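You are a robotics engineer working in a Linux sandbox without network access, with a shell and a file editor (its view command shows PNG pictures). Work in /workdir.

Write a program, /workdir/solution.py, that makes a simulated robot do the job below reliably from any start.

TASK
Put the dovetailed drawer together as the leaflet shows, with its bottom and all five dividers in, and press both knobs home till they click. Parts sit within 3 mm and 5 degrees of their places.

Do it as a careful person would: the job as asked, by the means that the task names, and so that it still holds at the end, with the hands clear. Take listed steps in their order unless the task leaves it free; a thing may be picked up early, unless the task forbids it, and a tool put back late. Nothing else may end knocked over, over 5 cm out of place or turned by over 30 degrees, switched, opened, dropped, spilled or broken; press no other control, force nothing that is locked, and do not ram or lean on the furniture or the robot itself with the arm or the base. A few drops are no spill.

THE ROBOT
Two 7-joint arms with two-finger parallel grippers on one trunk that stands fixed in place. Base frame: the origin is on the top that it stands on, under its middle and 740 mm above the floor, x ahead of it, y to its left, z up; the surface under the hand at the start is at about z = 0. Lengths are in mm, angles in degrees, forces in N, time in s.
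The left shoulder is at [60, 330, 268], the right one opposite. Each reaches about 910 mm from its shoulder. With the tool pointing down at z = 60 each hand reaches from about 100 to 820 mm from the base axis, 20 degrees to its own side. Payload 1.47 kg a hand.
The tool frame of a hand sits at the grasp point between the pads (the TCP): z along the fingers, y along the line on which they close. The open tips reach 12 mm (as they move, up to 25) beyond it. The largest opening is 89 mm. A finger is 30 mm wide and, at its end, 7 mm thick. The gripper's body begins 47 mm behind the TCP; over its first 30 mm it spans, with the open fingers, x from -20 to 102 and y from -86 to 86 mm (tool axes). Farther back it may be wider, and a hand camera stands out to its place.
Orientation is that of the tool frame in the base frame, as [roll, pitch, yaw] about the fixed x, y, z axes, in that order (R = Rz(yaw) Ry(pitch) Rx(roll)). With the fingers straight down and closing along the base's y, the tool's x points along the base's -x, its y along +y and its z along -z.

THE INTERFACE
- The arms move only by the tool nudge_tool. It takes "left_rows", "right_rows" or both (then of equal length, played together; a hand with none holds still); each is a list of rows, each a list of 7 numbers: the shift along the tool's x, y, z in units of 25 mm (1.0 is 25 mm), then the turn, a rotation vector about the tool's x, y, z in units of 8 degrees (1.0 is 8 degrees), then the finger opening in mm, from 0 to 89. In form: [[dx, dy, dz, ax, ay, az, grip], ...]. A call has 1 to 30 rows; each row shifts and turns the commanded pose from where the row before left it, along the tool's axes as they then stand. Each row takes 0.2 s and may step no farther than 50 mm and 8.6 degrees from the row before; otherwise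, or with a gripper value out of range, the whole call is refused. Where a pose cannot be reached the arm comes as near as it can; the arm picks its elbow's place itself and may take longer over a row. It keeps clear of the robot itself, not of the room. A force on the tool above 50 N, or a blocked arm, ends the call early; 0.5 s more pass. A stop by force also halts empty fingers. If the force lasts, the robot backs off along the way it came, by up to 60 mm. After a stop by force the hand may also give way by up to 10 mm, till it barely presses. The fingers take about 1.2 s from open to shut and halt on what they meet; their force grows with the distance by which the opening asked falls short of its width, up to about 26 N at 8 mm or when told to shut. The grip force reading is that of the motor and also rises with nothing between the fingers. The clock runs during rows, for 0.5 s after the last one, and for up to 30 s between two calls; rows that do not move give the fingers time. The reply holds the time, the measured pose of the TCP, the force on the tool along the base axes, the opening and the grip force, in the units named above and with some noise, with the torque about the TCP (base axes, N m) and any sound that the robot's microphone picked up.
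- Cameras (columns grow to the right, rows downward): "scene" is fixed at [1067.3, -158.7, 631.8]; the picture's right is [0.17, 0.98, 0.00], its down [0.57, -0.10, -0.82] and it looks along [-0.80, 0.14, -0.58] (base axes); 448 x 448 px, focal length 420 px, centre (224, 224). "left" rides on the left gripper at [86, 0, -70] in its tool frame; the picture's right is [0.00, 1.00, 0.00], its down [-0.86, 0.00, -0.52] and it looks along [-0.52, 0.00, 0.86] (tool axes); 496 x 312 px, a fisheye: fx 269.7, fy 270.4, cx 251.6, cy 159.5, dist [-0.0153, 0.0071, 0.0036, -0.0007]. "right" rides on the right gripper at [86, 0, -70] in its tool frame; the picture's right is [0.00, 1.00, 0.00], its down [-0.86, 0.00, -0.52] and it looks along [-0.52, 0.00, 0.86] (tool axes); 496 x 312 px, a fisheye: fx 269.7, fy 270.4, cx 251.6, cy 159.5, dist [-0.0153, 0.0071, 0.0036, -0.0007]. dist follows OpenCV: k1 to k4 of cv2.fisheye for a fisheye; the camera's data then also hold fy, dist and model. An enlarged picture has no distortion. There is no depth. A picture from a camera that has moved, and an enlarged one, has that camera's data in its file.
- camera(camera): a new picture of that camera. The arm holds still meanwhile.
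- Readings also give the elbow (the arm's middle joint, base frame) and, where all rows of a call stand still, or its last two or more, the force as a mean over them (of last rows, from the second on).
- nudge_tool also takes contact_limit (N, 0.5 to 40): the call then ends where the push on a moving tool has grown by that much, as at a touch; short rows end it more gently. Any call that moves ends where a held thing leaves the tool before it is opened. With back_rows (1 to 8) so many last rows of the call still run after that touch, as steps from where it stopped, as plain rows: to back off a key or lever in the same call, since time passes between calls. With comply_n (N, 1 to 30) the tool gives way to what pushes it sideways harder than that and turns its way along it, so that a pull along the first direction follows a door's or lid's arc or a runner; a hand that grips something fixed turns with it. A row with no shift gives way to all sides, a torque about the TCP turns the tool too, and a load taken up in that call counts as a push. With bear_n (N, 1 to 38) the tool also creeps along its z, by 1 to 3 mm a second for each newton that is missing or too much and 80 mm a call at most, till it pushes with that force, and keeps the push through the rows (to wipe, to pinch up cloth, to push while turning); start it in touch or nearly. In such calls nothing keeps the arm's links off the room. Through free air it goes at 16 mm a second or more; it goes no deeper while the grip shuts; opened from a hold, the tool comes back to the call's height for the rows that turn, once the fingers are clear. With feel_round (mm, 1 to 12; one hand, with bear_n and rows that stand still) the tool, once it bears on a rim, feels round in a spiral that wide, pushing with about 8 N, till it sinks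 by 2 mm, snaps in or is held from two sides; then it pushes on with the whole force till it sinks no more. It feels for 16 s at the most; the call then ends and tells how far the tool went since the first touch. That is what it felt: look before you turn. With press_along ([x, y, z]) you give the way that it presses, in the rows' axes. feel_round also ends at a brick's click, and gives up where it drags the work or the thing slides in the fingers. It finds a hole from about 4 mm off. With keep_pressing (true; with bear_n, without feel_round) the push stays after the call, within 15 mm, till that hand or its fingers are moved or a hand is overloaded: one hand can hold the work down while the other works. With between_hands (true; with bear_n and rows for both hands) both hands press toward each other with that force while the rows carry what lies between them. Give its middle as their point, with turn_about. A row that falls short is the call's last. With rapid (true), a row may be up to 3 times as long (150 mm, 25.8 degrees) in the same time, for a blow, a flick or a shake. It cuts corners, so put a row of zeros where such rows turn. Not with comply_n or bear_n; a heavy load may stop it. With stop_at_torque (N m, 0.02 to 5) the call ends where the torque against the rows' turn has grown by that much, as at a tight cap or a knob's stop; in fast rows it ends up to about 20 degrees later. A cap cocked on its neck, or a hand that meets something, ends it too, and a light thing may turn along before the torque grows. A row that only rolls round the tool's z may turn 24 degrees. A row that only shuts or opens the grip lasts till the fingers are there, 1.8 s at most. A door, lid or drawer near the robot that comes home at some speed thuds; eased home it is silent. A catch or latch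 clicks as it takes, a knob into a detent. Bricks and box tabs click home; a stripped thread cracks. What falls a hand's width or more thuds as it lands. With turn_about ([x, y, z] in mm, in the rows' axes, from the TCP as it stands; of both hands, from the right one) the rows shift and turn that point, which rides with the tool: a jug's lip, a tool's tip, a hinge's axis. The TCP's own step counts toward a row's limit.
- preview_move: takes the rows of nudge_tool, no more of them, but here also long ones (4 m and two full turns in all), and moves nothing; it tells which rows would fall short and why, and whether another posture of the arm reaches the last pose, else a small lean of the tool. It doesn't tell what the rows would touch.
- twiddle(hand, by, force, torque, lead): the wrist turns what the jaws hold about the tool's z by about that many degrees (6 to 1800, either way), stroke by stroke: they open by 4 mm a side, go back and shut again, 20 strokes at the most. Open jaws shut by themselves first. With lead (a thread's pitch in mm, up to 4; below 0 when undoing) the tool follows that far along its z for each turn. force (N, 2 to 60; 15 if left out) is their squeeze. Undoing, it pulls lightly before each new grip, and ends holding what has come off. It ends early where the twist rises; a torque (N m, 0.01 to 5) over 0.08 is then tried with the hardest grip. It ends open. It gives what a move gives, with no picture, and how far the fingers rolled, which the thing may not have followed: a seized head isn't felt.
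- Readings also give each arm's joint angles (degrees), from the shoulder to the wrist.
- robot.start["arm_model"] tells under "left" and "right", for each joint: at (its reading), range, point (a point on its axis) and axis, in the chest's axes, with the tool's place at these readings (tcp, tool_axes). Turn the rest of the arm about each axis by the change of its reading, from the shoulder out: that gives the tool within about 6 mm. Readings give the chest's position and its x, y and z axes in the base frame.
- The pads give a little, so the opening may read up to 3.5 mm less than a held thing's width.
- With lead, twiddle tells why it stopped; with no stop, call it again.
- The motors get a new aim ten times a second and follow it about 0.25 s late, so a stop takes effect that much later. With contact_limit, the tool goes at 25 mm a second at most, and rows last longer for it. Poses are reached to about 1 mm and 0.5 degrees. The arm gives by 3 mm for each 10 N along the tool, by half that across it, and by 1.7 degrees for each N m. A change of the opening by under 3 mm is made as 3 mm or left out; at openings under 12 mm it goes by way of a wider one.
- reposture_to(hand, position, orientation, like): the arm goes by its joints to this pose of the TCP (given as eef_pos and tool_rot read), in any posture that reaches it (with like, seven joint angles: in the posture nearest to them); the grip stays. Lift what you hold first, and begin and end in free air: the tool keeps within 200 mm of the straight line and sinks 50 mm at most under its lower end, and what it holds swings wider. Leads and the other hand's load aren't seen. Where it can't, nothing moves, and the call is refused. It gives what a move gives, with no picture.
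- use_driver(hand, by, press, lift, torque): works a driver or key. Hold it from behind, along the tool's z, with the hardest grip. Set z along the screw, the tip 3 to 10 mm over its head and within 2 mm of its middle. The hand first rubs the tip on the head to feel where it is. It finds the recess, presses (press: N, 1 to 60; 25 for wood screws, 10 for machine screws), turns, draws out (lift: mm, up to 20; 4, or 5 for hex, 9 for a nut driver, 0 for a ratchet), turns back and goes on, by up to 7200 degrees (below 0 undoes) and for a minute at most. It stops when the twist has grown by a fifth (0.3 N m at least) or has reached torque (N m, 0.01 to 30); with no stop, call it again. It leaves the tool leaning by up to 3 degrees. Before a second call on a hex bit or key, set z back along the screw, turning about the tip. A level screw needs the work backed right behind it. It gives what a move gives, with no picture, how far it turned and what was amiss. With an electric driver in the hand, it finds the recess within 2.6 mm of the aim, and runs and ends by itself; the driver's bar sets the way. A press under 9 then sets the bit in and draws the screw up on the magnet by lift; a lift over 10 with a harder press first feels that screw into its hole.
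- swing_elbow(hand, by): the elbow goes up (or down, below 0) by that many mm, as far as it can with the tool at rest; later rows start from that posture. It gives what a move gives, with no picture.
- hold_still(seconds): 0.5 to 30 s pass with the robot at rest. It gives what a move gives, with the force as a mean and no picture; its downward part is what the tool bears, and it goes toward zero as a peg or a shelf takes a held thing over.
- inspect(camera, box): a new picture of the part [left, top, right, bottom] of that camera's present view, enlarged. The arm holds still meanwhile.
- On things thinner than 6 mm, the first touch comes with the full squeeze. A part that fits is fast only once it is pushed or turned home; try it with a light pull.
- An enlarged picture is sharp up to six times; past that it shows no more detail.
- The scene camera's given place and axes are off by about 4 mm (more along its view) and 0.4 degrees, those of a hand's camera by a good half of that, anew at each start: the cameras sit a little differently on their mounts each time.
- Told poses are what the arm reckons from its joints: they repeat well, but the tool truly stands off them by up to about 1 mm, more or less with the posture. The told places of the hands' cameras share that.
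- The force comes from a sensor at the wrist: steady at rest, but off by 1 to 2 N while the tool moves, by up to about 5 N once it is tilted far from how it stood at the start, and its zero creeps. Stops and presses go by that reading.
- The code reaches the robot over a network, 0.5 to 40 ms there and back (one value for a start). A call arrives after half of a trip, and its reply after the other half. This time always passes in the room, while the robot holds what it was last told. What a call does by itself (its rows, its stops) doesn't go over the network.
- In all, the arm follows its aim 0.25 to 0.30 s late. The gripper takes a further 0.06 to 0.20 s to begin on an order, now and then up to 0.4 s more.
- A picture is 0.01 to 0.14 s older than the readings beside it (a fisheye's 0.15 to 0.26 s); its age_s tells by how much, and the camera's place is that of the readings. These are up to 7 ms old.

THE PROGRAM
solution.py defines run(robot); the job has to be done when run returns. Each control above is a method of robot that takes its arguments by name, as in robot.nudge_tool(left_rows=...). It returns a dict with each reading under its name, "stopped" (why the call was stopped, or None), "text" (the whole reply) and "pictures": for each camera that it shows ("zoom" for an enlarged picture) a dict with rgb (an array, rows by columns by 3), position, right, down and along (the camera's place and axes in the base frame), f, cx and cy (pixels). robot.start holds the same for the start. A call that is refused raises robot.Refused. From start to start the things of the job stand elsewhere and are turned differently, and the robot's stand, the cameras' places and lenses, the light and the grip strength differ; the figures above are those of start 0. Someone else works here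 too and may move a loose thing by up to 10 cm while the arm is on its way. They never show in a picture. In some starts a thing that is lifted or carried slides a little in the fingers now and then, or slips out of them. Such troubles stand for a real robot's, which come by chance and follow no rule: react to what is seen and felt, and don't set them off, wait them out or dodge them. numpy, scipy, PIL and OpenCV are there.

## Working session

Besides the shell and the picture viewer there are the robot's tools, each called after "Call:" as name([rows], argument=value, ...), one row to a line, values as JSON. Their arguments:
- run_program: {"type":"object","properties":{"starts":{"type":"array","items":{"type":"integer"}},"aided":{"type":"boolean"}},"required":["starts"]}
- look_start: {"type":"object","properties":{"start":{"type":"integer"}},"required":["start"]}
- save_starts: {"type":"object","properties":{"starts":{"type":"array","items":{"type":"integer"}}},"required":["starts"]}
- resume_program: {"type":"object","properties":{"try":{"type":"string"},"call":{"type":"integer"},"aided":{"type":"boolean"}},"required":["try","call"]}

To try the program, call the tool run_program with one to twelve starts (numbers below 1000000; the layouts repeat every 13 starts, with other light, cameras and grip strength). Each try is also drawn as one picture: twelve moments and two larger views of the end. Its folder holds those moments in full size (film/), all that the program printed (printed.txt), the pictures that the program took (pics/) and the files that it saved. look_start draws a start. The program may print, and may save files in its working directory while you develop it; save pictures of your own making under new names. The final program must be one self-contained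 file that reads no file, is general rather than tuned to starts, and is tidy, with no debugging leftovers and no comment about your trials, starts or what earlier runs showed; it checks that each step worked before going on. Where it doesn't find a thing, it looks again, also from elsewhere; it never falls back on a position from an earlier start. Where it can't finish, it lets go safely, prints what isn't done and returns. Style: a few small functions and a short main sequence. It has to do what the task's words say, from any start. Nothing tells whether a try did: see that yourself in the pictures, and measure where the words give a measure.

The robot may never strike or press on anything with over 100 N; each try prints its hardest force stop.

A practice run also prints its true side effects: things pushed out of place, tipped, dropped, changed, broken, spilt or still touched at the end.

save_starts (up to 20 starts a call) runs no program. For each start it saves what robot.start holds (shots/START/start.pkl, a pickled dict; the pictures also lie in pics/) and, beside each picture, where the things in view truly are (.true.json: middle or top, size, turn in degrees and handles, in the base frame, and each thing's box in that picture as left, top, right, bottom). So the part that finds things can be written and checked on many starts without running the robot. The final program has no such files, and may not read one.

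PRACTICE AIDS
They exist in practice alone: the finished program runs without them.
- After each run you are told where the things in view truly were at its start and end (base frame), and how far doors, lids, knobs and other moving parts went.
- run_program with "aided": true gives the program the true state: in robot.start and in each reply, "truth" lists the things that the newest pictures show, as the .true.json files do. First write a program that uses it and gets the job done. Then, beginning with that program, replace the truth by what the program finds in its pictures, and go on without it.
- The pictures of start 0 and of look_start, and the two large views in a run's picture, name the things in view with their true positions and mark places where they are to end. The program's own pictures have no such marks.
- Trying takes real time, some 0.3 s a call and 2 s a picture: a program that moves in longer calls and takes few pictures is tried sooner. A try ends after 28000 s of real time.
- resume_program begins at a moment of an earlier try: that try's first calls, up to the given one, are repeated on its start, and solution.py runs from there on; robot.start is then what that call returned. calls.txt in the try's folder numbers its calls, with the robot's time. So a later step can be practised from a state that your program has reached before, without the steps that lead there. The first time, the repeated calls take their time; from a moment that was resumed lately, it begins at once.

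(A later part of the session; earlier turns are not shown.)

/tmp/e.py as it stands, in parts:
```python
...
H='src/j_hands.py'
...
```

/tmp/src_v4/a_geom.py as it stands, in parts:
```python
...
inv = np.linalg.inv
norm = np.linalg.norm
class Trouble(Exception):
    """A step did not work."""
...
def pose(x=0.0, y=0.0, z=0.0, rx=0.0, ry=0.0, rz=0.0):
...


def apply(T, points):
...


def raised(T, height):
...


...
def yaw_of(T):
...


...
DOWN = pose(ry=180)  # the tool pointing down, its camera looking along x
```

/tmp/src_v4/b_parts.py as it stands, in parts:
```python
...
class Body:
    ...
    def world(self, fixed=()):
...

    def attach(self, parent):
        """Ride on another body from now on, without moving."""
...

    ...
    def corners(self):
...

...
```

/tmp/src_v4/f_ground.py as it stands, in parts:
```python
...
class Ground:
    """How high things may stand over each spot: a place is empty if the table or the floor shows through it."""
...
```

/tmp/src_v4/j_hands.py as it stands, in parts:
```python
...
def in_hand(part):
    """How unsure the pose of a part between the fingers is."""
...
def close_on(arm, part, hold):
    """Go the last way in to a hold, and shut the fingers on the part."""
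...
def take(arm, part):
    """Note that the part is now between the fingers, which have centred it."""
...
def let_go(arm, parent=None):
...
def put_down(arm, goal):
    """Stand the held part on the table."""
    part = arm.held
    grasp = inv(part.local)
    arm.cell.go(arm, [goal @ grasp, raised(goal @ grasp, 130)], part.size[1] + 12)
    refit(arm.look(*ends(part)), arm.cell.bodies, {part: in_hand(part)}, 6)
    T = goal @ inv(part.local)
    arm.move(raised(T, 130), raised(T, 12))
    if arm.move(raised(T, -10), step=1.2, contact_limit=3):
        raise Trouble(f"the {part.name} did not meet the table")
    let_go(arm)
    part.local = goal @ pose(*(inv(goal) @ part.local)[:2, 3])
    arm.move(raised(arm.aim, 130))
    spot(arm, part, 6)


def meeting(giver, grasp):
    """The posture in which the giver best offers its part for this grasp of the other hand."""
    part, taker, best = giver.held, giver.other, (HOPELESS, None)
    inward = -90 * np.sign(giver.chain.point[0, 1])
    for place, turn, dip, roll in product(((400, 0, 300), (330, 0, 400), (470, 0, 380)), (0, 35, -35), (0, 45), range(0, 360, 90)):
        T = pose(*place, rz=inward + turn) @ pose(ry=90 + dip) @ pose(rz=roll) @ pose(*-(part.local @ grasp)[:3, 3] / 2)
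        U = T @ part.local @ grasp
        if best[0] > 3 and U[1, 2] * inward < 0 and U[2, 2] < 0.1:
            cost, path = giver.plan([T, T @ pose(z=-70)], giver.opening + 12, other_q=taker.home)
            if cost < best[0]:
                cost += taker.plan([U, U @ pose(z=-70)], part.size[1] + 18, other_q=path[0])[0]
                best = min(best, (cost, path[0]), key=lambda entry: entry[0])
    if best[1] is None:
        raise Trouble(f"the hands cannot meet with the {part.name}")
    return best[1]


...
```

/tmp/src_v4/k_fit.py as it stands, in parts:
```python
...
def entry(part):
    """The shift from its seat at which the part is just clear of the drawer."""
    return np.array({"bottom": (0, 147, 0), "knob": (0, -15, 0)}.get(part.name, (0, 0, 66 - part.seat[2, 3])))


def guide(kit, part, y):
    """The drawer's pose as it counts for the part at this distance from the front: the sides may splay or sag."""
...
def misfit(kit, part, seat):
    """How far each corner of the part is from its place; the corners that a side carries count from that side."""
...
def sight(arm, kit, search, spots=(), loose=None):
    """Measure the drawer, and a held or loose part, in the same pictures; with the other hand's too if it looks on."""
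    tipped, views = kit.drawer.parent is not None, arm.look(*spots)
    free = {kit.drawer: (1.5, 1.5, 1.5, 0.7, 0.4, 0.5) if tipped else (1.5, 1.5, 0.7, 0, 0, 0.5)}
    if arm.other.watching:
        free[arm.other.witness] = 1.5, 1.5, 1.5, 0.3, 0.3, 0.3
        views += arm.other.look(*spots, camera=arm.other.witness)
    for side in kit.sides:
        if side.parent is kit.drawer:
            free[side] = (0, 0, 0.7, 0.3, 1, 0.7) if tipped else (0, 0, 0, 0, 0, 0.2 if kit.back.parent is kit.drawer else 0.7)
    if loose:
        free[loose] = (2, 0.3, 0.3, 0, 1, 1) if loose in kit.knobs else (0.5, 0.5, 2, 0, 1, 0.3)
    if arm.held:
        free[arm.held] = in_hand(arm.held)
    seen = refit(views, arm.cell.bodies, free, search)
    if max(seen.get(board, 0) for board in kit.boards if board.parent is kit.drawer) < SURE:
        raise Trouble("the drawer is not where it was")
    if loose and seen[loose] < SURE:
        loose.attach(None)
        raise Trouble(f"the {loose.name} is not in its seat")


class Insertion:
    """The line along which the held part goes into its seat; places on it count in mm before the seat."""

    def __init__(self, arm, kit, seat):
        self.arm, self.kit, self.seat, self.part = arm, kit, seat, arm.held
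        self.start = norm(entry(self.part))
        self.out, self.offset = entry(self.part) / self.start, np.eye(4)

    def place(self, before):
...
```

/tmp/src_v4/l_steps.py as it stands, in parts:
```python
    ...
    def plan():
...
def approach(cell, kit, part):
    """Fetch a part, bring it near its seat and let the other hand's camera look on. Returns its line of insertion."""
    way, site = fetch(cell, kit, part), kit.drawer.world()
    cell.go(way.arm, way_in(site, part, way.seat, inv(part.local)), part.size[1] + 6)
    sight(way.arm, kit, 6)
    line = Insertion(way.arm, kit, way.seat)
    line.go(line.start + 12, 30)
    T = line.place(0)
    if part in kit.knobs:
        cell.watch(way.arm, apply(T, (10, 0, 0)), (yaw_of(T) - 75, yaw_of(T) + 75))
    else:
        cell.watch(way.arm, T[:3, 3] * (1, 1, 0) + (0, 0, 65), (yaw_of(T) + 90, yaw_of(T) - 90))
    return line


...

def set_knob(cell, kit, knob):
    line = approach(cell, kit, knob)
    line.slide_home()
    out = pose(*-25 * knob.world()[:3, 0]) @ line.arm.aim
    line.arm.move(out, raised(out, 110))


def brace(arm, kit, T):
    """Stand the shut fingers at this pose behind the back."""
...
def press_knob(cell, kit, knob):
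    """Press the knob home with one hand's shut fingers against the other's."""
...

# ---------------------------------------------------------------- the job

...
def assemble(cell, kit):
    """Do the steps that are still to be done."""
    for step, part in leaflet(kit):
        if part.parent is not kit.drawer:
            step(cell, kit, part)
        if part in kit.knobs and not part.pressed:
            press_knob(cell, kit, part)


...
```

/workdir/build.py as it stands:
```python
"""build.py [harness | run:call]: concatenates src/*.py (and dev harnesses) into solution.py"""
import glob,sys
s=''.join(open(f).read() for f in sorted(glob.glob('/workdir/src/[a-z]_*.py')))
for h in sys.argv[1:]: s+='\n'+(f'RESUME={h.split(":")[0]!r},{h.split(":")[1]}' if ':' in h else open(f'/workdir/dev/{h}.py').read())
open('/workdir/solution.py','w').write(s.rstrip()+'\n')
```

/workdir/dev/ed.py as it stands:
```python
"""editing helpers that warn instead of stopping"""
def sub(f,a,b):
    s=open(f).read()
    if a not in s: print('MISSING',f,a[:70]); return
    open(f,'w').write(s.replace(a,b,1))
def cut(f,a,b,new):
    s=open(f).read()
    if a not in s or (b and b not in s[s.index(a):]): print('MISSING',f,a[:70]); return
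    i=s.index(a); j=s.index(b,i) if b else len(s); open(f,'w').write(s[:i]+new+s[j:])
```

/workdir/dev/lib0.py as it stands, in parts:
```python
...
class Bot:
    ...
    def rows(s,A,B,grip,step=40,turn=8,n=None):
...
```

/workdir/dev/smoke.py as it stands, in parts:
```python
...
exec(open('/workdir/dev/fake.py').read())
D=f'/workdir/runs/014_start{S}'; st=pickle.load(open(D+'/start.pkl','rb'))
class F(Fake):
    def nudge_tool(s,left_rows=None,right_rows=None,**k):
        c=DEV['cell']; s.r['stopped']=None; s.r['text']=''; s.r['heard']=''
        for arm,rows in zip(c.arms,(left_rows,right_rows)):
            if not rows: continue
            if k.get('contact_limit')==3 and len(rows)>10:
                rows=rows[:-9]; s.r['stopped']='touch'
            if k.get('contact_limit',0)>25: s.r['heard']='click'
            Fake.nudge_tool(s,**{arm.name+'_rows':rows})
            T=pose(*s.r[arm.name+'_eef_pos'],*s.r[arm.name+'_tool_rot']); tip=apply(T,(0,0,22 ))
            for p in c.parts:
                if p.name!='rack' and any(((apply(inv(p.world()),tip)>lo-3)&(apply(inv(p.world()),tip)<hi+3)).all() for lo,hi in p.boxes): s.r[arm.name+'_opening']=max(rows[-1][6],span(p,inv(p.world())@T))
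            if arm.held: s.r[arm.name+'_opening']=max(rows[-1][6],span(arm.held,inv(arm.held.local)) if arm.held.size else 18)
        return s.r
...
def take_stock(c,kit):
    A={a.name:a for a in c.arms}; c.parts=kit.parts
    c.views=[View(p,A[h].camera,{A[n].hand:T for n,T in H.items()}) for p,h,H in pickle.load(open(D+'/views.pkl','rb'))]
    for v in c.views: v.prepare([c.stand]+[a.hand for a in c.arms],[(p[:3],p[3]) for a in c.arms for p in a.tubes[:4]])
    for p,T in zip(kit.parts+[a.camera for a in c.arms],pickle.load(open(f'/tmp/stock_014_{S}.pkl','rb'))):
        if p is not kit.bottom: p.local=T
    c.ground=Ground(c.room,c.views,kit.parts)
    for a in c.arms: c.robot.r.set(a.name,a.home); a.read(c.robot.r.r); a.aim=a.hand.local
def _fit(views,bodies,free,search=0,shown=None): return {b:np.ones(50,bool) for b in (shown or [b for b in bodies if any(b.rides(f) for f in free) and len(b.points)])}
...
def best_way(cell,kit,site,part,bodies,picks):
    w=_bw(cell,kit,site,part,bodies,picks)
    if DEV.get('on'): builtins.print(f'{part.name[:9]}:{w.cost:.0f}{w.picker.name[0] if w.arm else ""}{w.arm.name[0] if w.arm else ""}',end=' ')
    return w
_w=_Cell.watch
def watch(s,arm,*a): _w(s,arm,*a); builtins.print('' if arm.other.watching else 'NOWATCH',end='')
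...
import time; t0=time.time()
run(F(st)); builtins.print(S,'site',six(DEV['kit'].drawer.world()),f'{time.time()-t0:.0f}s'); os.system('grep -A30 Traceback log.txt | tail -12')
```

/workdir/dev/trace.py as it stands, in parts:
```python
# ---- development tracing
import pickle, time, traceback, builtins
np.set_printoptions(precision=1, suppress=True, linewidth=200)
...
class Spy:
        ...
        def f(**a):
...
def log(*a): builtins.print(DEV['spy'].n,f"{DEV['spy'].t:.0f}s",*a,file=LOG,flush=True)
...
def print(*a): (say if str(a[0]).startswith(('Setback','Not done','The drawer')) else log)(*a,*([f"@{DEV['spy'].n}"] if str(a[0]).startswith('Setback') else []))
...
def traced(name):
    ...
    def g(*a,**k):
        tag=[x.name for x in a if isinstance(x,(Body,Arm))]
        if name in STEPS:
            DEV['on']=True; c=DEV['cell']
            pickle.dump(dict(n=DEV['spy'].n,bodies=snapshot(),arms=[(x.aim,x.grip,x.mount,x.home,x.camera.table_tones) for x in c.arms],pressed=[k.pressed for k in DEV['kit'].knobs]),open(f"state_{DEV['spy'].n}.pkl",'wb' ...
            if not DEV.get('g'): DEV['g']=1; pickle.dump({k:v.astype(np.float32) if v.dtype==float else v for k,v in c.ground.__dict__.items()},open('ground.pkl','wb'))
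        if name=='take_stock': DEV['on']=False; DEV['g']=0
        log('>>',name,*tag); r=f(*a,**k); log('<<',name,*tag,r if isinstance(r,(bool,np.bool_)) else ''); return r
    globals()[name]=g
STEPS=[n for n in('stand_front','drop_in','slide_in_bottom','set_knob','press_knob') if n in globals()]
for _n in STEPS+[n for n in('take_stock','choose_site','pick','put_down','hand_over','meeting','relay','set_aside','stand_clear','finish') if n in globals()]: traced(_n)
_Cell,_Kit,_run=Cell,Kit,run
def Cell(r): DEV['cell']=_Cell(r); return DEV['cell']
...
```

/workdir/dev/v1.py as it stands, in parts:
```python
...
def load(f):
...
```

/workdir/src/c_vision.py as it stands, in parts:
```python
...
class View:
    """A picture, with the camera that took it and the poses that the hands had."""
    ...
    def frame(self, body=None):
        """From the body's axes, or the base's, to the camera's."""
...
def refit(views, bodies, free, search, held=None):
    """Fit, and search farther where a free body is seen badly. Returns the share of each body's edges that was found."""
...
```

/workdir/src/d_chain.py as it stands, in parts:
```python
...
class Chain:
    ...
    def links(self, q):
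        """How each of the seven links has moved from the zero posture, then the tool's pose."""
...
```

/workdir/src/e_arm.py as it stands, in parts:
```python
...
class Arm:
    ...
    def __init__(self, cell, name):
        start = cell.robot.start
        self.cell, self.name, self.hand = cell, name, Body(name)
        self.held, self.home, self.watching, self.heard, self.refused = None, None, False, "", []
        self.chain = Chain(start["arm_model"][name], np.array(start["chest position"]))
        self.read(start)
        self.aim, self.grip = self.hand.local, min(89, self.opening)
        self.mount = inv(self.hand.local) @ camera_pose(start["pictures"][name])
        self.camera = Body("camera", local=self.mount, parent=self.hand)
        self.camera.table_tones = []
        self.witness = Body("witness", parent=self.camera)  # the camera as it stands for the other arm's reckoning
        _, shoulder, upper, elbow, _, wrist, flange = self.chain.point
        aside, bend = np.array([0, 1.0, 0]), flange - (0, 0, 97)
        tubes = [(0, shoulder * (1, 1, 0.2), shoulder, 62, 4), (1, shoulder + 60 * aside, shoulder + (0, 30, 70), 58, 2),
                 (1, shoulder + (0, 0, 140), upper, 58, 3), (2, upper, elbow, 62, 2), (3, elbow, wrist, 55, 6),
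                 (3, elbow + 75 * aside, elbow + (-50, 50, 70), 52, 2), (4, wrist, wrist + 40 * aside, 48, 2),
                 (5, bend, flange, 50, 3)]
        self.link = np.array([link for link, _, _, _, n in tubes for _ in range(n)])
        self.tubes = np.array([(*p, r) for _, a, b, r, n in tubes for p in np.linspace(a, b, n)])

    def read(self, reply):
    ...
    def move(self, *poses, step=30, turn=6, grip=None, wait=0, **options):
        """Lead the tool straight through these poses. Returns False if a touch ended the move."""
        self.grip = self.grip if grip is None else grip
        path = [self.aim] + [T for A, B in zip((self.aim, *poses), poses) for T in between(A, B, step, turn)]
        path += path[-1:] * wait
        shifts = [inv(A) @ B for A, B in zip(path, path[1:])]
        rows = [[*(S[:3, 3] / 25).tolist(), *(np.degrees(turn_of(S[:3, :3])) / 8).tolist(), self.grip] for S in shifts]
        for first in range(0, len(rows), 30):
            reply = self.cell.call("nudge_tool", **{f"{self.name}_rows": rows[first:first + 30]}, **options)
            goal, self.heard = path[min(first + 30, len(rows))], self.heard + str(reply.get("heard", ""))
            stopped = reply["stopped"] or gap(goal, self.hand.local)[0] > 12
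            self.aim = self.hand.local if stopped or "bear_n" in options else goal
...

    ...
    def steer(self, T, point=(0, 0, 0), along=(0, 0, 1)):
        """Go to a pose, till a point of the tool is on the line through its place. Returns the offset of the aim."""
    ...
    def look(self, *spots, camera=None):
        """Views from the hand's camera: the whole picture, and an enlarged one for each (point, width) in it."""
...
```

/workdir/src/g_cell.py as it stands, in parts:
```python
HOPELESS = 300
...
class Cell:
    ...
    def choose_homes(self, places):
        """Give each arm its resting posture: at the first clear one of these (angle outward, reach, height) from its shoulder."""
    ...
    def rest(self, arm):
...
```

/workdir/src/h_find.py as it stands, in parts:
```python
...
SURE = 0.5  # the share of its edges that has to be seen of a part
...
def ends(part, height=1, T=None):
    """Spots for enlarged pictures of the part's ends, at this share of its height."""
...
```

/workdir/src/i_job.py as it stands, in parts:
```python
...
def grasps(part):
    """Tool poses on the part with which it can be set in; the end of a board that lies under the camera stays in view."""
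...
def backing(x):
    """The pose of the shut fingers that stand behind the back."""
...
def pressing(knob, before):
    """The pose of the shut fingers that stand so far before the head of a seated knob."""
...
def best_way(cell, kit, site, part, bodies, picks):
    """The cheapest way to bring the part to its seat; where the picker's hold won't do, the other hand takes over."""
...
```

```bash
cd /workdir; cat > /tmp/e5b.py <<'EOF'
exec(open('/workdir/dev/ed.py').read())
J,K,L='src/j_hands.py','src/k_fit.py','src/l_steps.py'
sub(J,"{part: in_hand(part)}, 6)","{part: in_hand(part)}, 6, part)")
cut(J,"def meeting(",None,'''def way_to_take(T):
    """The taker's poses from its grasp outward; from the last one it sees the face of the part."""
    return [T, T @ pose(z=-70), T @ pose(0, np.copysign(110, T[2, 1]), -70)]


def meeting(giver, grasp):
    """The posture in which the giver best offers its part for this grasp of the other hand."""
    part, taker, best = giver.held, giver.other, (HOPELESS, None)
    inward, lever = -90 * np.sign(giver.chain.point[0, 1]), apply(part.pivot, part.middle)
    for place, turn, dip, roll in product(((400, 0, 300), (330, 0, 400), (470, 0, 380)), (0, 35, -35), (0, 45), range(0, 360, 90)):
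        T = pose(*place, rz=inward + turn) @ pose(ry=90 + dip) @ pose(rz=roll) @ pose(*-(part.local @ grasp)[:3, 3] / 2)
        U, twist = T @ part.local @ grasp, abs(np.cross(lever, T[2, :3])[1]) / 20
        if best[0] > 4 + twist and U[1, 2] * inward < 0 and U[2, 2] < 0.1:
            cost, path = giver.plan([T, T @ pose(z=-70)], giver.opening + 12, other_q=taker.home)
            if cost + twist < best[0]:
                cost += twist + taker.plan(way_to_take(U), part.size[1] + 18, other_q=path[0])[0]
                best = min(best, (cost, path[0]), key=lambda entry: entry[0])
    return best[1]


def hand_over(giver, grasp):
    """Pass the held part to the other hand."""
    part, taker, cell = giver.held, giver.other, giver.cell
    cell.rest(taker)
    posture, opening = meeting(giver, grasp), part.size[1] + 18
    if posture is None or not giver.swing(posture):
        raise Trouble(f"the hands cannot meet with the {part.name}")
    taker.move(grip=opening, wait=1)
    cell.go(taker, way_to_take(part.world() @ grasp), opening)
    for back, search in ((70, 8), (36, 4), (36, 3)):
        if refit(taker.look(*ends(part)), cell.bodies, {part: (2, 2, 2, 0.5, 1, 0.5)}, search, part)[part] < SURE:
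            raise Trouble(f"the {taker.name} hand does not see the {part.name}")
        taker.move(part.world() @ grasp @ pose(z=-back))
    close_on(taker, part, grasp)
    let_go(giver)
    take(taker, part)
    giver.move(giver.aim @ pose(z=-70))


''')
sub(K,"(0, 147, 0)","(0, 148, 0)")
sub(K,"""    seen = refit(views, arm.cell.bodies, free, search)
""","""    seen = refit(views, arm.cell.bodies, free, search, arm.held)
    if arm.held and seen[arm.held] < SURE:
        raise Trouble(f"the {arm.held.name} is not to be seen between the fingers")
""")
sub(K,"free[loose] = (2, 0.3, 0.3, 0, 1, 1) if loose in kit.knobs else (0.5, 0.5, 2, 0, 1, 0.3)","free[loose] = 0.5, 0.5, 2, 0, 1, 0.3")
cut(K,"class Insertion:",None,'''class Corners:
    """Leads the two corners of a held sheet in by feel, one after the other, so gently that it does not turn in the fingers."""

    TOUCH = 0.9

    def __init__(self, line):
        self.line, self.arm, self.length = line, line.arm, line.part.size[0]
        self.flip = inv(line.part.seat) @ line.seat
        self.frame = line.place(line.start) @ self.flip
        self.shifts, self.loads = np.zeros((2, 2, 3))  # of each corner: along the sheet, through it and outward
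        self.arm.move(wait=3)
        self.zero = np.array([self.arm.force, self.arm.torque])

    def change(self):
        """What the shifts do to the sheet, in its own axes."""
        _, swing, lean = np.degrees((self.shifts[1] - self.shifts[0]) / self.length)
        return self.flip @ pose(*self.shifts.mean(0), ry=-lean, rz=swing) @ self.flip

    def step(self):
        """Bring the corners to their shifts, and feel the load on each."""
        self.arm.move(self.line.offset @ self.frame @ self.flip @ self.change() @ inv(self.line.part.local), wait=1)
        force, torque = ([self.arm.force, self.arm.torque] - self.zero) @ self.frame[:3, :3]
        moment = torque + np.cross(apply(inv(self.frame), self.arm.hand.local[:3, 3]), force)
        self.loads = force / 2 + np.outer((-1, 1), np.cross(moment, (1, 0, 0))) / self.length
        print("CORNER", self.shifts.ravel(), self.loads.ravel())

    def enter(self, k):
        """Lead corner k in; where it is stopped, slide it across till it drops. The first corner makes room for the second."""
        middle = self.shifts[k, 1]
        for first, last in ((-0.5, 3.5), (-4, 0.5)):
            self.shifts[k:, 1], self.shifts[k, 2] = middle + first, -1
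            while self.shifts[k, 1] < middle + last:
                self.step()
                if k and self.loads[:, 0].sum() < self.TOUCH and self.shifts[0, 0] > -2:
                    self.shifts[:, 0] -= 0.5
                if self.loads[k, 2] > self.TOUCH:
                    self.shifts[k:, 1] += 0.6
                elif self.shifts[k, 2] > -10:
                    self.shifts[k, 2] -= 1
                else:
                    return True
            self.shifts[k, 2] = -1
            self.step()
        return False

    def lead_in(self, inset):
        """Returns whether both corners are in; the sheet's pose in the hand is then corrected by what was felt."""
        self.shifts[:, 0] = inset
        if not (self.enter(0) and self.enter(1)):
            return False
        for _ in range(3):
            self.shifts[:, 0] += np.clip(0.25 * self.loads[:, 0].sum() - 0.4 * self.shifts[0, 0], -0.7, 0.7)
            self.shifts[:, 1] += 0.4 * self.loads[:, 1]
            self.step()
        self.shifts[:, 2] = 0
        self.line.part.local = self.line.part.local @ inv(self.change())
        return True


class Insertion:
    """The line along which the held part goes into its seat; places on it count in mm before the seat."""

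    def __init__(self, arm, kit, seat):
        self.arm, self.kit, self.seat, self.part = arm, kit, seat, arm.held
        self.start = norm(entry(self.part))
        self.out, self.offset = entry(self.part) / self.start, np.eye(4)
        if not self.go(self.start + 12, 5, contact_limit=7):
            raise Trouble(f"the {self.part.name} meets something on its way")

    def place(self, before):
        T = pose(*self.out * before) @ self.seat
        return guide(self.kit, self.part, T[1, 3]) @ T

    def outward(self):
        return self.kit.drawer.world()[:3, :3] @ self.out

    def standing(self):
        """How far before its seat each corner of the part is, and how far the worst is off its line."""
        errors = misfit(self.kit, self.part, self.seat)
        return errors @ self.out, abs(errors - np.outer(errors @ self.out, self.out)).max()

    def go(self, before, step, **options):
        return self.arm.move(self.offset @ self.place(before) @ inv(self.part.local), step=step, **options)

    def back_out(self, spare):
        self.arm.move(pose(*self.outward() * (self.start + spare - self.standing()[0].min())) @ self.arm.aim, step=4)

    def line_up(self):
        """Stand the part just before the entry, by what the cameras see of both."""
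        for search in (4, 0, 0):
            sight(self.arm, self.kit, search, ends(self.part, 0))
            lead = apply(self.part.local, (29, 0, 0) if self.part in self.kit.knobs else (0, 0, 0))
            T = self.place(self.start) @ inv(self.part.local)
            change = norm(apply(T, lead) - apply(self.arm.hand.local, lead))
            self.offset = self.arm.steer(T, lead, self.outward())
            if change < 1.5 and not search:
                break

    def feel(self):
        """Bear lightly where the part has caught, and go from side to side. Returns whether it has sunk."""
        caught = self.standing()[0].mean()
        for along, width in ((0, 1.6), (0, 2.4), (1, 2.4), (0, 3.2)):
            T = self.arm.aim
            self.arm.move(T @ pose(along, width), T @ pose(-along, -width), T, step=0.45, bear_n=3)
            print("FEEL", round(caught, 1), self.standing()[0].mean().round(1), self.arm.force)
            if self.standing()[0].mean() < caught - 2:
                return True
        return False

    def push(self):
        """Go on to the seat, and look. Returns whether the part got there."""
        knob = self.part in self.kit.knobs
        for _ in range(2 if knob else 3):
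            self.go(-8, 1.2, contact_limit=10 if knob else 5)
            sight(self.arm, self.kit, 4, ends(self.part))
            left, astray = self.standing()
            print("LEFT", self.part.name, left[[0, 4]], astray.round(1))
            if left.mean() < 3 and astray < 3.5:
                return True
            if not (knob or self.feel()):
                break
        return False

    def slide_home(self):
        """Bring the lined-up part into its seat and let go of it; where it catches, back out and line it up afresh."""
        sheet = self.part.size[1] < 6
        try:
            for inset in (1.4, 2.4, 0.6):
                if (not sheet or Corners(self).lead_in(inset)) and self.push():
                    let_go(self.arm, self.kit.drawer)
                    return self.assume_home()
                self.back_out(4)
                self.line_up()
            raise Trouble(f"the {self.part.name} does not go in")
        finally:
            if self.arm.held:
                self.back_out(15)

    def assume_home(self):
        self.part.local = inv(self.kit.drawer.world()) @ self.place(0)

    def make_sure(self):
        """Look whether the board that was let go is home; where an end stands out, press it with the shut fingers."""
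        arm, part = self.arm, self.part
        arm.move(arm.aim @ pose(z=-60), step=10)
        above = arm.aim
        for _ in range(4):
            sight(arm, self.kit, 4, ends(part), part)
            proud, astray = self.standing()
            print("PROUD", part.name, proud[[1, 5]], astray.round(1))
            if proud.max() < 2.2 and astray < 4.5:
                return self.assume_home()
            flip = 0 if above[:3, 0] @ part.world()[:3, 0] < 0 else 180
            T = part.world() @ pose(0.55 * part.corners()[np.argmax(proud), 0], 0, part.size[2] + 25, rz=flip) @ DOWN
            arm.move(T @ pose(z=-8), grip=0, wait=4)
            arm.move(T @ pose(z=proud.max() + 6), step=1.2, contact_limit=12)
            arm.move(T @ pose(z=-8), above)
            self.assume_home()
        part.attach(None)
        raise Trouble(f"the {part.name} does not go home")


''')
sub(L,"""    line.go(line.start + 12, 30)
    T = line.place(0)
""","""    T = line.place(0)
""")
sub(L,"""(yaw_of(T) + 90, yaw_of(T) - 90))
    return line""","""(yaw_of(T) + 90, yaw_of(T) - 90))
    line.line_up()
    return line""")
sub(L,'''"""Fetch a part, bring it near its seat and let the other hand's camera look on. Returns its line of insertion."""''','''"""Fetch a part and line it up with its seat, while the other hand's camera looks on. Returns its line of insertion."""''')
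sub(L,"""        line.go(line.start + 12, 30)
""","""        line.line_up()
""")
cut(L,"def set_knob(","# ---------------------------------------------------------------- the job",'''def brace(arm, kit, knob):
    """Stand the shut fingers behind the back, in line with the knob."""
    site, T = kit.drawer.local, backing(knob.seat[0, 3])
    arm.move(grip=0, wait=1)
    arm.cell.go(arm, [site @ T, raised(site @ T, 130)], 0)
    sight(arm, kit, 4)
    T, kit.drawer.local = kit.drawer.local @ T, site
    arm.move(raised(T, 60) @ pose(x=4))
    if not arm.move(T @ pose(x=4), step=4, contact_limit=6):
        raise Trouble("there is no room behind the drawer")
    arm.move(T)


def press(arm, kit, knob):
    """Press the knob that sits in its hole with the shut fingers, till it clicks."""
    site = kit.drawer.world()
    for force in (24, 32, 38, 38):
        arm.move(site @ pressing(knob, 14), step=4)
        knob.pressed = "snap" in arm.heard or "click" in arm.heard
        if knob.pressed:
            break
        arm.move(grip=0, wait=1)
        if arm.move(site @ pressing(knob, -22), step=1.5, contact_limit=force):
            knob.attach(None)
            raise Trouble("a knob is not in its hole")
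        print("KNOB", force, arm.heard, (inv(site @ pressing(knob, 0)) @ arm.hand.local)[:3, 3])
    for hand, back, up in ((arm, 10, 110), (arm.other, 6, 130)):
        hand.move(hand.aim @ pose(back), raised(hand.aim @ pose(back), up))


def set_knob(cell, kit, knob):
    """Put the knob in its hole and press it home, against the other hand."""
    line = approach(cell, kit, knob)
    brace(line.arm.other, kit, knob)
    line.arm.heard = ""
    line.slide_home()
    press(line.arm, kit, knob)


def press_again(cell, kit, knob):
    """Press home a knob that has been left in its hole."""
    site, bodies = kit.drawer.world(), [b for b in cell.bodies if b is not knob]
    arm = best_way(cell, kit, site, knob, bodies, [(0, a, grasps(knob)[0]) for a in cell.arms]).arm or cell.arms[0]
    brace(arm.other, kit, knob)
    cell.go(arm, [site @ pressing(knob, 0), site @ pressing(knob, 14), raised(site @ pressing(knob, 14), 110)], 0, alone=False)
    sight(arm, kit, 5)
    arm.move(kit.drawer.world() @ pressing(knob, 14))
    arm.heard = ""
    press(arm, kit, knob)


''')
sub(L,"""        if part in kit.knobs and not part.pressed:
            press_knob(cell, kit, part)""","""        elif part in kit.knobs and not part.pressed:
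            press_again(cell, kit, part)""")
sub('dev/trace.py',"'press_knob'","'press_again'")
sub('dev/trace.py',"_Cell,_Kit,_run=Cell,Kit,run","""_prep=prepare
def prepare(c,k,s):
    if len(s)>DEV.get('max',3): raise SystemError('too many setbacks')
    return _prep(c,k,s)
_Cell,_Kit,_run=Cell,Kit,run""")
EOF
python3 /tmp/e5b.py; python3 build.py trace; cat dev/fake.py; ls /tmp/stock_* | head -20
```

```text
"""kinematic stand-in for the robot, to test planning offline"""
class Fake:
    class Refused(Exception): pass
    def __init__(s,start):
        s.start=start; s.r=dict(start); s.r['stopped']=None; s.r['text']=''; s.n=0
        s.ch={h:Chain(start['arm_model'][h],np.array(start['chest position'])) for h in('left','right')}
    def set(s,h,q):
        T=s.ch[h].links(np.array([q]))[0,7]; s.r[h+'_joint angles']=q; s.r[h+'_eef_pos']=T[:3,3]; s.r[h+'_tool_rot']=six(T)[3:]
    def hold_still(s,seconds): return s.r
    def reposture_to(s,hand,position,orientation,like): s.set(hand,like); s.n+=1; return s.r
    def nudge_tool(s,left_rows=None,right_rows=None,**k):
        for h,rows in(('left',left_rows),('right',right_rows)):
            if not rows: continue
            q=np.array([s.r[h+'_joint angles']]); T=s.ch[h].links(q)[0,7]
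            for r in rows:
                S=pose(*(np.array(r[:3])*25)); S[:3,:3]=Rotation.from_rotvec(np.array(r[3:6])*8,degrees=True).as_matrix(); T=T@S
                q,ok=s.ch[h].solve(T,q,6)
            s.set(h,q[0]); s.r[h+'_opening']=rows[-1][6]
        return s.r
    def camera(s,camera): return s.start
/tmp/stock_014_27.pkl
/tmp/stock_014_28.pkl
/tmp/stock_014_29.pkl
/tmp/stock_014_30.pkl
/tmp/stock_014_31.pkl
/tmp/stock_014_32.pkl
/tmp/stock_014_33.pkl
/tmp/stock_014_34.pkl
/tmp/stock_014_35.pkl
/tmp/stock_014_36.pkl
/tmp/stock_014_38.pkl
```

```bash
cd /workdir; cat > /tmp/e5c.py <<'EOF'
exec(open('/workdir/dev/ed.py').read())
E,L='src/e_arm.py','src/l_steps.py'
sub(E,'self.held, self.home, self.watching, self.heard, self.refused = None, None, False, "", []','self.held, self.home, self.watching, self.clicked, self.refused = None, None, False, False, []')
sub(E,'''            goal, self.heard = path[min(first + 30, len(rows))], self.heard + str(reply.get("heard", ""))
''','''            goal = path[min(first + 30, len(rows))]
            self.clicked |= any(sound in str(reply.get("heard")) for sound in ("snap", "click"))
''')
sub(L,'''        knob.pressed = "snap" in arm.heard or "click" in arm.heard
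        if knob.pressed:
''','''        if arm.clicked:
''')
sub(L,'''print("KNOB", force, arm.heard, (inv(site @ pressing(knob, 0)) @ arm.hand.local)[:3, 3])
''','''print("KNOB", force, arm.clicked, (inv(site @ pressing(knob, 0)) @ arm.hand.local)[:3, 3])
    knob.pressed = arm.clicked
''')
sub(L,'line.arm.heard = ""','line.arm.clicked = False')
sub(L,'arm.heard = ""','arm.clicked = False')
S='dev/smoke.py'
sub(S,"D=f'/workdir/runs/014_start{S}';","import glob; D=f'/workdir/runs/014_start{S}' if S<39 else sorted(d for d in glob.glob(f'/workdir/runs/*_start{S}') if os.path.exists(d+'/ground.pkl'))[0];")
sub(S,"if k.get('contact_limit',0)>25: s.r['heard']='click'","if k.get('contact_limit',0)>20: s.r['heard']='snap'; s.r['stopped']='touch'; rows=rows[:-12]")
cut(S,"    c.views=[View(p","    for a in c.arms: c.robot.r.set","""    if S<39:
        c.views=[View(p,A[h].camera,{A[n].hand:T for n,T in H.items()}) for p,h,H in pickle.load(open(D+'/views.pkl','rb'))]
        for v in c.views: v.prepare([c.stand]+[a.hand for a in c.arms],[(p[:3],p[3]) for a in c.arms for p in a.tubes[:4]])
        for p,T in zip(kit.parts+[a.camera for a in c.arms],pickle.load(open(f'/tmp/stock_014_{S}.pkl','rb'))):
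            if p is not kit.bottom: p.local=T
        c.ground=Ground(c.room,c.views,kit.parts)
    else:
        Z=pickle.load(open(min(glob.glob(D+'/state_*.pkl'),key=lambda f:int(f.split('_')[-1][:-4])),'rb'))
        for b,(T,p,pv,bx) in zip(kit.parts,Z['bodies']): b.local,b.pivot=T,pv
        c.ground.__dict__.update({k:v.astype(float) if v.dtype==np.float32 else v for k,v in pickle.load(open(D+'/ground.pkl','rb')).items()})
    c.choose_homes([(70, 290, 400), (45, 290, 400), (45, 220, 450), (25, 220, 450), (0, 220, 450), (0, 290, 400)])
    builtins.print('homes',[a.chain.links(a.home[None])[0,7,:3,3].round() for a in c.arms])
""")
EOF
python3 /tmp/e5c.py; python3 build.py trace; (for s in 39 41 43; do python3 dev/smoke.py $s; done > /tmp/sa.txt 2>&1 &  for s in 40 42 44; do python3 dev/smoke.py $s; done > /tmp/sb.txt 2>&1; wait); cat /tmp/sa.txt /tmp/sb.txt
```

```text
homes [array([280., 330., 450.]), array([ 159., -603.,  400.])]
bottom:41rl knob:1rr knob:0rr left side:14rr right sid:0ll back:0ll long divi:0rr short div:0rr front:0ll bottom:300 bottom:193lr bottom:195lr bottom:41rl knob:1rr knob:0rr left side:1rr right sid:0ll back:0ll long divi:0rr short div:0rr front:0ll knob:0rr front:0ll left side:1rr right sid:0rr bottom:79rl back:0ll long divi:0rr long divi:0rr short div:0rr short div:0rr short div:0ll knob:1rr knob:0rr The drawer is together, and both knobs are home.
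calls 1004 t 0.0
39 site [ 356.6 -221.8    0.     0.    -0.    15. ] 52s
homes [array([159., 602., 400.]), array([ 265., -535.,  400.])]
bottom:10lr knob:0ll knob:1ll left side:1rr right sid:1rr back:1rr long divi:0ll short div:0rr front:0rr bottom:2lr knob:0ll knob:3ll left side:1rr right sid:1rr back:1rr long divi:0ll short div:0rr front:0rr front:0rr left side:1rr right sid:0rr bottom:41lr back:1rr long divi:0rr long divi:0rr short div:0rr short div:0rr short div:0rr knob:300 knob:0ll knob:0ll knob:7ll The drawer is together, and both knobs are home.
calls 1037 t 0.0
41 site [260.  24.   0.   0.  -0. 180.] 79s
86 0s Traceback (most recent call last):
  File "/workdir/solution.py", line 1834, in run
    try: (resumed if 'RESUME' in globals() else _run)(DEV['spy'])
         ~~~~~~~~~~~~~~~~~~~~~~~~~~~~~~~~~~~~~~~~~~~~^^^^^^^^^^^^
  File "/workdir/solution.py", line 1747, in run
    prepare(cell, kit, setbacks)
    ~~~~~~~^^^^^^^^^^^^^^^^^^^^^
  File "/workdir/solution.py", line 1814, in prepare
    if len(s)>DEV.get('max',3): raise SystemError('too many setbacks')
                                ^^^^^^^^^^^^^^^^^^^^^^^^^^^^^^^^^^^^^^
SystemError: too many setbacks

homes [array([159., 602., 400.]), array([ 265., -535.,  400.])]
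bottom:12lr knob:0ll knob:1ll left side:1rr right sid:1rr back:0rr long divi:0ll short div:0rr front:1rr bottom:300 bottom:2rl knob:2rr knob:1rr left side:2rr right sid:1rr back:0rr long divi:0ll short div:0rr front:1rr knob:1rr Setback: the fingers have missed the knob. @17
homes [array([159., 602., 400.]), array([ 265., -535.,  400.])]
bottom:12lr knob:0ll knob:1ll left side:1rr right sid:1rr back:0rr long divi:0ll short div:0rr front:1rr bottom:300 bottom:2rl knob:2rr knob:1rr left side:2rr right sid:1rr back:0rr long divi:0ll short div:0rr front:1rr knob:1rr Setback: the fingers have missed the knob. @40
homes [array([159., 602., 400.]), array([ 265., -535.,  400.])]
bottom:12lr knob:0ll knob:1ll left side:1rr right sid:1rr back:0rr long divi:0ll short div:0rr front:1rr bottom:300 bottom:2rl knob:2rr knob:1rr left side:2rr right sid:1rr back:0rr long divi:0ll short div:0rr front:1rr knob:1rr Setback: the fingers have missed the knob. @63
homes [array([159., 602., 400.]), array([ 265., -535.,  400.])]
bottom:12lr knob:0ll knob:1ll left side:1rr right sid:1rr back:0rr long divi:0ll short div:0rr front:1rr bottom:300 bottom:2rl knob:2rr knob:1rr left side:2rr right sid:1rr back:0rr long divi:0ll short div:0rr front:1rr knob:1rr Setback: the fingers have missed the knob. @86
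ENDED 86 SystemError('too many setbacks')
calls 86 t 0.0
43 site [263.4 -61.8   0.    0.   -0.  -15. ] 50s
0 0s Traceback (most recent call last):
  File "/workdir/solution.py", line 1834, in run
    try: (resumed if 'RESUME' in globals() else _run)(DEV['spy'])
         ~~~~~~~~~~~~~~~~~~~~~~~~~~~~~~~~~~~~~~~~~~~~^^^^^^^^^^^^
  File "/workdir/solution.py", line 1747, in run
    prepare(cell, kit, setbacks)
    ~~~~~~~^^^^^^^^^^^^^^^^^^^^^
  File "/workdir/solution.py", line 1814, in prepare
    if len(s)>DEV.get('max',3): raise SystemError('too many setbacks')
                                ^^^^^^^^^^^^^^^^^^^^^^^^^^^^^^^^^^^^^^
SystemError: too many setbacks

homes [array([159., 602., 400.]), array([ 265., -535.,  400.])]
bottom:25lr knob:300 knob:0ll left side:0ll right sid:1rr back:300 long divi:0ll short div:1ll front:300 bottom:300 knob:1rr knob:300 left side:0ll right sid:300 bottom:300 knob:87ll knob:11ll left side:0ll right sid:300 back:1rr long divi:0ll short div:1ll front:300 bottom:300 knob:32rr knob:66rr left side:0ll right sid:300 back:300 bottom:40lr knob:59ll knob:0ll left side:0ll right sid:300 back:1rr long divi:0ll short div:1ll front:300 bottom:300 knob:300 knob:300 bottom:300 knob:300 knob:300 bottom:8lr knob:300 knob:0ll left side:0ll right sid:300 back:300 bottom:300 knob:300 knob:300 bottom:300 knob:300 knob:300 bottom:300 knob:0rr knob:0rr left side:0ll right sid:300 back:300 bottom:20lr knob:24ll knob:0ll left side:0ll right sid:7rr back:1rr long divi:0ll short div:0rr front:300 bottom:300 bottom:300 front:300 Setback: no arm can bring the front to its place. @0
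homes [array([159., 602., 400.]), array([ 265., -535.,  400.])]
bottom:25lr knob:300 knob:0ll left side:0ll right sid:1rr back:300 long divi:0ll short div:1ll front:300 bottom:300 knob:1rr knob:300 left side:0ll right sid:300 bottom:300 knob:87ll knob:11ll left side:0ll right sid:300 back:1rr long divi:0ll short div:1ll front:300 bottom:300 knob:32rr knob:66rr left side:0ll right sid:300 back:300 bottom:40lr knob:59ll knob:0ll left side:0ll right sid:300 back:1rr long divi:0ll short div:1ll front:300 bottom:300 knob:300 knob:300 bottom:300 knob:300 knob:300 bottom:8lr knob:300 knob:0ll left side:0ll right sid:300 back:300 bottom:300 knob:300 knob:300 bottom:300 knob:300 knob:300 bottom:300 knob:0rr knob:0rr left side:0ll right sid:300 back:300 bottom:20lr knob:24ll knob:0ll left side:0ll right sid:7rr back:1rr long divi:0ll short div:0rr front:300 bottom:300 bottom:300 front:300 Setback: no arm can bring the front to its place. @0
homes [array([159., 602., 400.]), array([ 265., -535.,  400.])]
bottom:25lr knob:300 knob:0ll left side:0ll right sid:1rr back:300 long divi:0ll short div:1ll front:300 bottom:300 knob:1rr knob:300 left side:0ll right sid:300 bottom:300 knob:87ll knob:11ll left side:0ll right sid:300 back:1rr long divi:0ll short div:1ll front:300 bottom:300 knob:32rr knob:66rr left side:0ll right sid:300 back:300 bottom:40lr knob:59ll knob:0ll left side:0ll right sid:300 back:1rr long divi:0ll short div:1ll front:300 bottom:300 knob:300 knob:300 bottom:300 knob:300 knob:300 bottom:8lr knob:300 knob:0ll left side:0ll right sid:300 back:300 bottom:300 knob:300 knob:300 bottom:300 knob:300 knob:300 bottom:300 knob:0rr knob:0rr left side:0ll right sid:300 back:300 bottom:20lr knob:24ll knob:0ll left side:0ll right sid:7rr back:1rr long divi:0ll short div:0rr front:300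 bottom:300 bottom:300 front:300 Setback: no arm can bring the front to its place. @0
homes [array([159., 602., 400.]), array([ 265., -535.,  400.])]
bottom:25lr knob:300 knob:0ll left side:0ll right sid:1rr back:300 long divi:0ll short div:1ll front:300 bottom:300 knob:1rr knob:300 left side:0ll right sid:300 bottom:300 knob:87ll knob:11ll left side:0ll right sid:300 back:1rr long divi:0ll short div:1ll front:300 bottom:300 knob:32rr knob:66rr left side:0ll right sid:300 back:300 bottom:40lr knob:59ll knob:0ll left side:0ll right sid:300 back:1rr long divi:0ll short div:1ll front:300 bottom:300 knob:300 knob:300 bottom:300 knob:300 knob:300 bottom:8lr knob:300 knob:0ll left side:0ll right sid:300 back:300 bottom:300 knob:300 knob:300 bottom:300 knob:300 knob:300 bottom:300 knob:0rr knob:0rr left side:0ll right sid:300 back:300 bottom:20lr knob:24ll knob:0ll left side:0ll right sid:7rr back:1rr long divi:0ll short div:0rr front:300 bottom:300 bottom:300 front:300 Setback: no arm can bring the front to its place. @0
ENDED 0 SystemError('too many setbacks')
calls 0 t 0
40 site [580. 224.   0.   0.  -0. 180.] 158s
787 0s Traceback (most recent call last):
  File "/workdir/solution.py", line 1834, in run
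    try: (resumed if 'RESUME' in globals() else _run)(DEV['spy'])
         ~~~~~~~~~~~~~~~~~~~~~~~~~~~~~~~~~~~~~~~~~~~~^^^^^^^^^^^^
  File "/workdir/solution.py", line 1747, in run
    prepare(cell, kit, setbacks)
    ~~~~~~~^^^^^^^^^^^^^^^^^^^^^
  File "/workdir/solution.py", line 1814, in prepare
    if len(s)>DEV.get('max',3): raise SystemError('too many setbacks')
                                ^^^^^^^^^^^^^^^^^^^^^^^^^^^^^^^^^^^^^^
SystemError: too many setbacks

homes [array([159., 602., 400.]), array([ 159., -603.,  400.])]
bottom:2lr knob:1ll knob:3ll left side:0ll right sid:2ll back:5rr long divi:0rr front:0ll front:0ll left side:0ll right sid:2ll bottom:39lr back:5rr long divi:0rr long divi:0rr short div:0rr short div:3ll short div:300 Setback: no arm can bring the short divider to its place. @782
homes [array([159., 602., 400.]), array([ 159., -603.,  400.])]
short div:300 Setback: no arm can bring the short divider to its place. @787
homes [array([159., 602., 400.]), array([ 159., -603.,  400.])]
short div:300 Setback: no arm can bring the short divider to its place. @787
homes [array([159., 602., 400.]), array([ 159., -603.,  400.])]
short div:300 Setback: no arm can bring the short divider to its place. @787
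ENDED 787 SystemError('too many setbacks')
calls 787 t 0.0
42 site [ 263.4  -18.2    0.     0.    -0.  -165. ] 56s
867 0s Traceback (most recent call last):
  File "/workdir/solution.py", line 1834, in run
    try: (resumed if 'RESUME' in globals() else _run)(DEV['spy'])
         ~~~~~~~~~~~~~~~~~~~~~~~~~~~~~~~~~~~~~~~~~~~~^^^^^^^^^^^^
  File "/workdir/solution.py", line 1747, in run
    prepare(cell, kit, setbacks)
    ~~~~~~~^^^^^^^^^^^^^^^^^^^^^
  File "/workdir/solution.py", line 1814, in prepare
    if len(s)>DEV.get('max',3): raise SystemError('too many setbacks')
                                ^^^^^^^^^^^^^^^^^^^^^^^^^^^^^^^^^^^^^^
SystemError: too many setbacks

homes [array([159., 602., 400.]), array([ 159., -603.,  400.])]
bottom:1rl knob:1rr knob:0rr left side:0rr right sid:22rr back:0rr long divi:0ll short div:0rr front:1rr bottom:12lr knob:0ll knob:0ll left side:23rr bottom:300 bottom:300 bottom:1rl knob:4rr knob:0rr left side:0rr right sid:0rr back:0rr long divi:0ll short div:0rr front:1rr front:1rr left side:1rr right sid:0rr bottom:40rl back:0rr long divi:0rr long divi:0rr short div:0rr short div:0rr short div:0rr knob:300 knob:4rr Setback: a knob lies where no arm can take it. @861
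homes [array([159., 602., 400.]), array([ 159., -603.,  400.])]
knob:300 knob:4rr Setback: a knob lies where no arm can take it. @867
homes [array([159., 602., 400.]), array([ 159., -603.,  400.])]
knob:300 knob:4rr Setback: a knob lies where no arm can take it. @867
homes [array([159., 602., 400.]), array([ 159., -603.,  400.])]
knob:300 knob:4rr Setback: a knob lies where no arm can take it. @867
ENDED 867 SystemError('too many setbacks')
calls 867 t 0.0
44 site [ 300. -124.    0.    0.   -0.    0.] 55s
```

```bash
cd /workdir; python3 - <<'EOF'
exec(open('/workdir/dev/ed.py').read())
S='dev/smoke.py'
sub(S,"    if DEV.get('on'): builtins.print(f'{part.name[:9]}","    if DEV.get('on') and DEV.get('site'): builtins.print(f'{part.name[:9]}")
sub(S,"_w=_Cell.watch","""_cs=choose_site
def choose_site(*a): DEV['site']=0; r=_cs(*a); DEV['site']=1; return r
DEV['max']=0
_w=_Cell.watch""")
sub(S,"os.system('grep -A30 Traceback log.txt | tail -12')","os.system('grep -q too.many log.txt || grep -A30 Traceback log.txt | tail -8')")
sub(S,"builtins.print('homes',[a.chain.links(a.home[None])[0,7,:3,3].round() for a in c.arms])","builtins.print('homes',*[a.chain.links(a.home[None])[0,7,:2,3].round() for a in c.arms],end=' ')")
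T='dev/trace.py'
sub(T,"""open('ground.pkl','wb'))
""","""open(f"ground_{DEV['spy'].n}.pkl",'wb'))
""")
sub(T,"pickle.load(open(D+'/ground.pkl','rb'))","pickle.load(open(max([f for f in glob.glob(D+'/ground_*.pkl') if int(f.split('_')[-1][:-4])<=RESUME[1]] or [D+'/ground.pkl'],key=lambda f:(len(f),f)),'rb'))")
sub(T,"import pickle, time,","import glob, pickle, time,")
EOF
python3 build.py trace; (for s in 27 29 31 33 35 38; do python3 dev/smoke.py $s; done > /tmp/sa.txt 2>&1 &  for s in 28 30 32 34 36; do python3 dev/smoke.py $s; done > /tmp/sb.txt 2>&1; wait); cat /tmp/sa.txt /tmp/sb.txt | grep -v "^calls"
```

```text
homes [159. 602.] [ 159. -603.] front:0ll left side:0ll right sid:0rr bottom:39lr back:1rr long divi:0rr long divi:0rr short div:0rr short div:0rr short div:0rr knob:1ll knob:300 knob:1ll Setback: the fingers have missed the knob. @968
ENDED 968 SystemError('too many setbacks')
27 site [ 303.4    1.8    0.     0.    -0.  -165. ] 83s
homes [159. 603.] [ 265. -535.] front:0ll left side:0ll right sid:2ll bottom:40lr back:3rr long divi:0rr long divi:0rr short div:0rr short div:3ll short div:300 Setback: no arm can bring the short divider to its place. @787
ENDED 787 SystemError('too many setbacks')
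29 site [ 263.4  -18.2    0.     0.    -0.  -165. ] 48s
homes [159. 603.] [ 265. -535.] front:1rr left side:0rr right sid:1rr bottom:39rl back:0rr long divi:0rr long divi:0rr short div:0rr short div:0rr short div:0rr knob:300 knob:1rr Setback: a knob lies where no arm can take it. @861
ENDED 861 SystemError('too many setbacks')
31 site [ 340. -144.    0.    0.   -0.    0.] 42s
homes [159. 603.] [ 259. -423.] front:0ll left side:1ll right sid:0ll bottom:39lr back:0rr long divi:0rr long divi:0rr short div:0rr short div:0rr short div:170rr knob:0ll knob:300 knob:1ll Setback: a knob lies where no arm can take it. @941
ENDED 941 SystemError('too many setbacks')
33 site [320.  24.   0.   0.  -0. 180.] 60s
homes [159. 603.] [ 265. -535.] front:0rr left side:1rr right sid:0ll bottom:39rl back:0rr long divi:0ll long divi:0ll short div:0rr short div:0rr short div:0rr Setback: the left arm finds no way back. @790
ENDED 790 SystemError('too many setbacks')
35 site [ 336.6 -141.8    0.     0.    -0.    15. ] 67s
homes [159. 603.] [ 265. -535.] front:3rr left side:2rr right sid:1rr bottom:40rl back:0rr long divi:0rr long divi:0rr short div:0rr short div:0rr short div:9ll knob:6rr knob:1rr The drawer is together, and both knobs are home.
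38 site [303.4 -81.8   0.    0.   -0.  -15. ] 50s
homes [159. 603.] [ 159. -602.] front:0ll left side:0ll right sid:1ll bottom:41lr back:1rr long divi:0rr long divi:0rr short div:0rr short div:0rr short div:0rr knob:14ll knob:3ll The drawer is together, and both knobs are home.
28 site [260.  24.   0.   0.  -0. 180.] 63s
homes [159. 603.] [ 265. -535.] front:1rr left side:2rr right sid:1rr bottom:40rl back:0rr long divi:0ll long divi:0ll short div:0ll short div:0ll short div:0rr knob:4rr knob:9rr The drawer is together, and both knobs are home.
30 site [283.4 -61.8   0.    0.   -0.  -15. ] 60s
homes [159. 603.] [ 159. -602.] front:0ll left side:0ll right sid:2rr bottom:39lr Setback: the left arm finds no clear way. @176
ENDED 176 SystemError('too many setbacks')
32 site [ 263.4  -38.2    0.     0.    -0.  -165. ] 59s
homes [159. 602.] [ 216. -486.] front:1ll left side:26ll right sid:0ll bottom:42lr back:0ll long divi:27ll long divi:88ll short div:3ll short div:2ll short div:1ll knob:300 knob:0ll knob:0ll knob:300 knob:2ll Setback: the fingers have missed the knob. @982
ENDED 982 SystemError('too many setbacks')
34 site [340. 184.   0.   0.  -0. 180.] 63s
homes [159. 603.] [ 259. -423.] front:0ll left side:0ll right sid:1rr bottom:39lr back:0rr long divi:0rr long divi:0rr short div:0rr short div:0rr short div:0rr knob:14ll knob:0ll The drawer is together, and both knobs are home.
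36 site [380.  24.   0.   0.  -0. 180.] 81s
```

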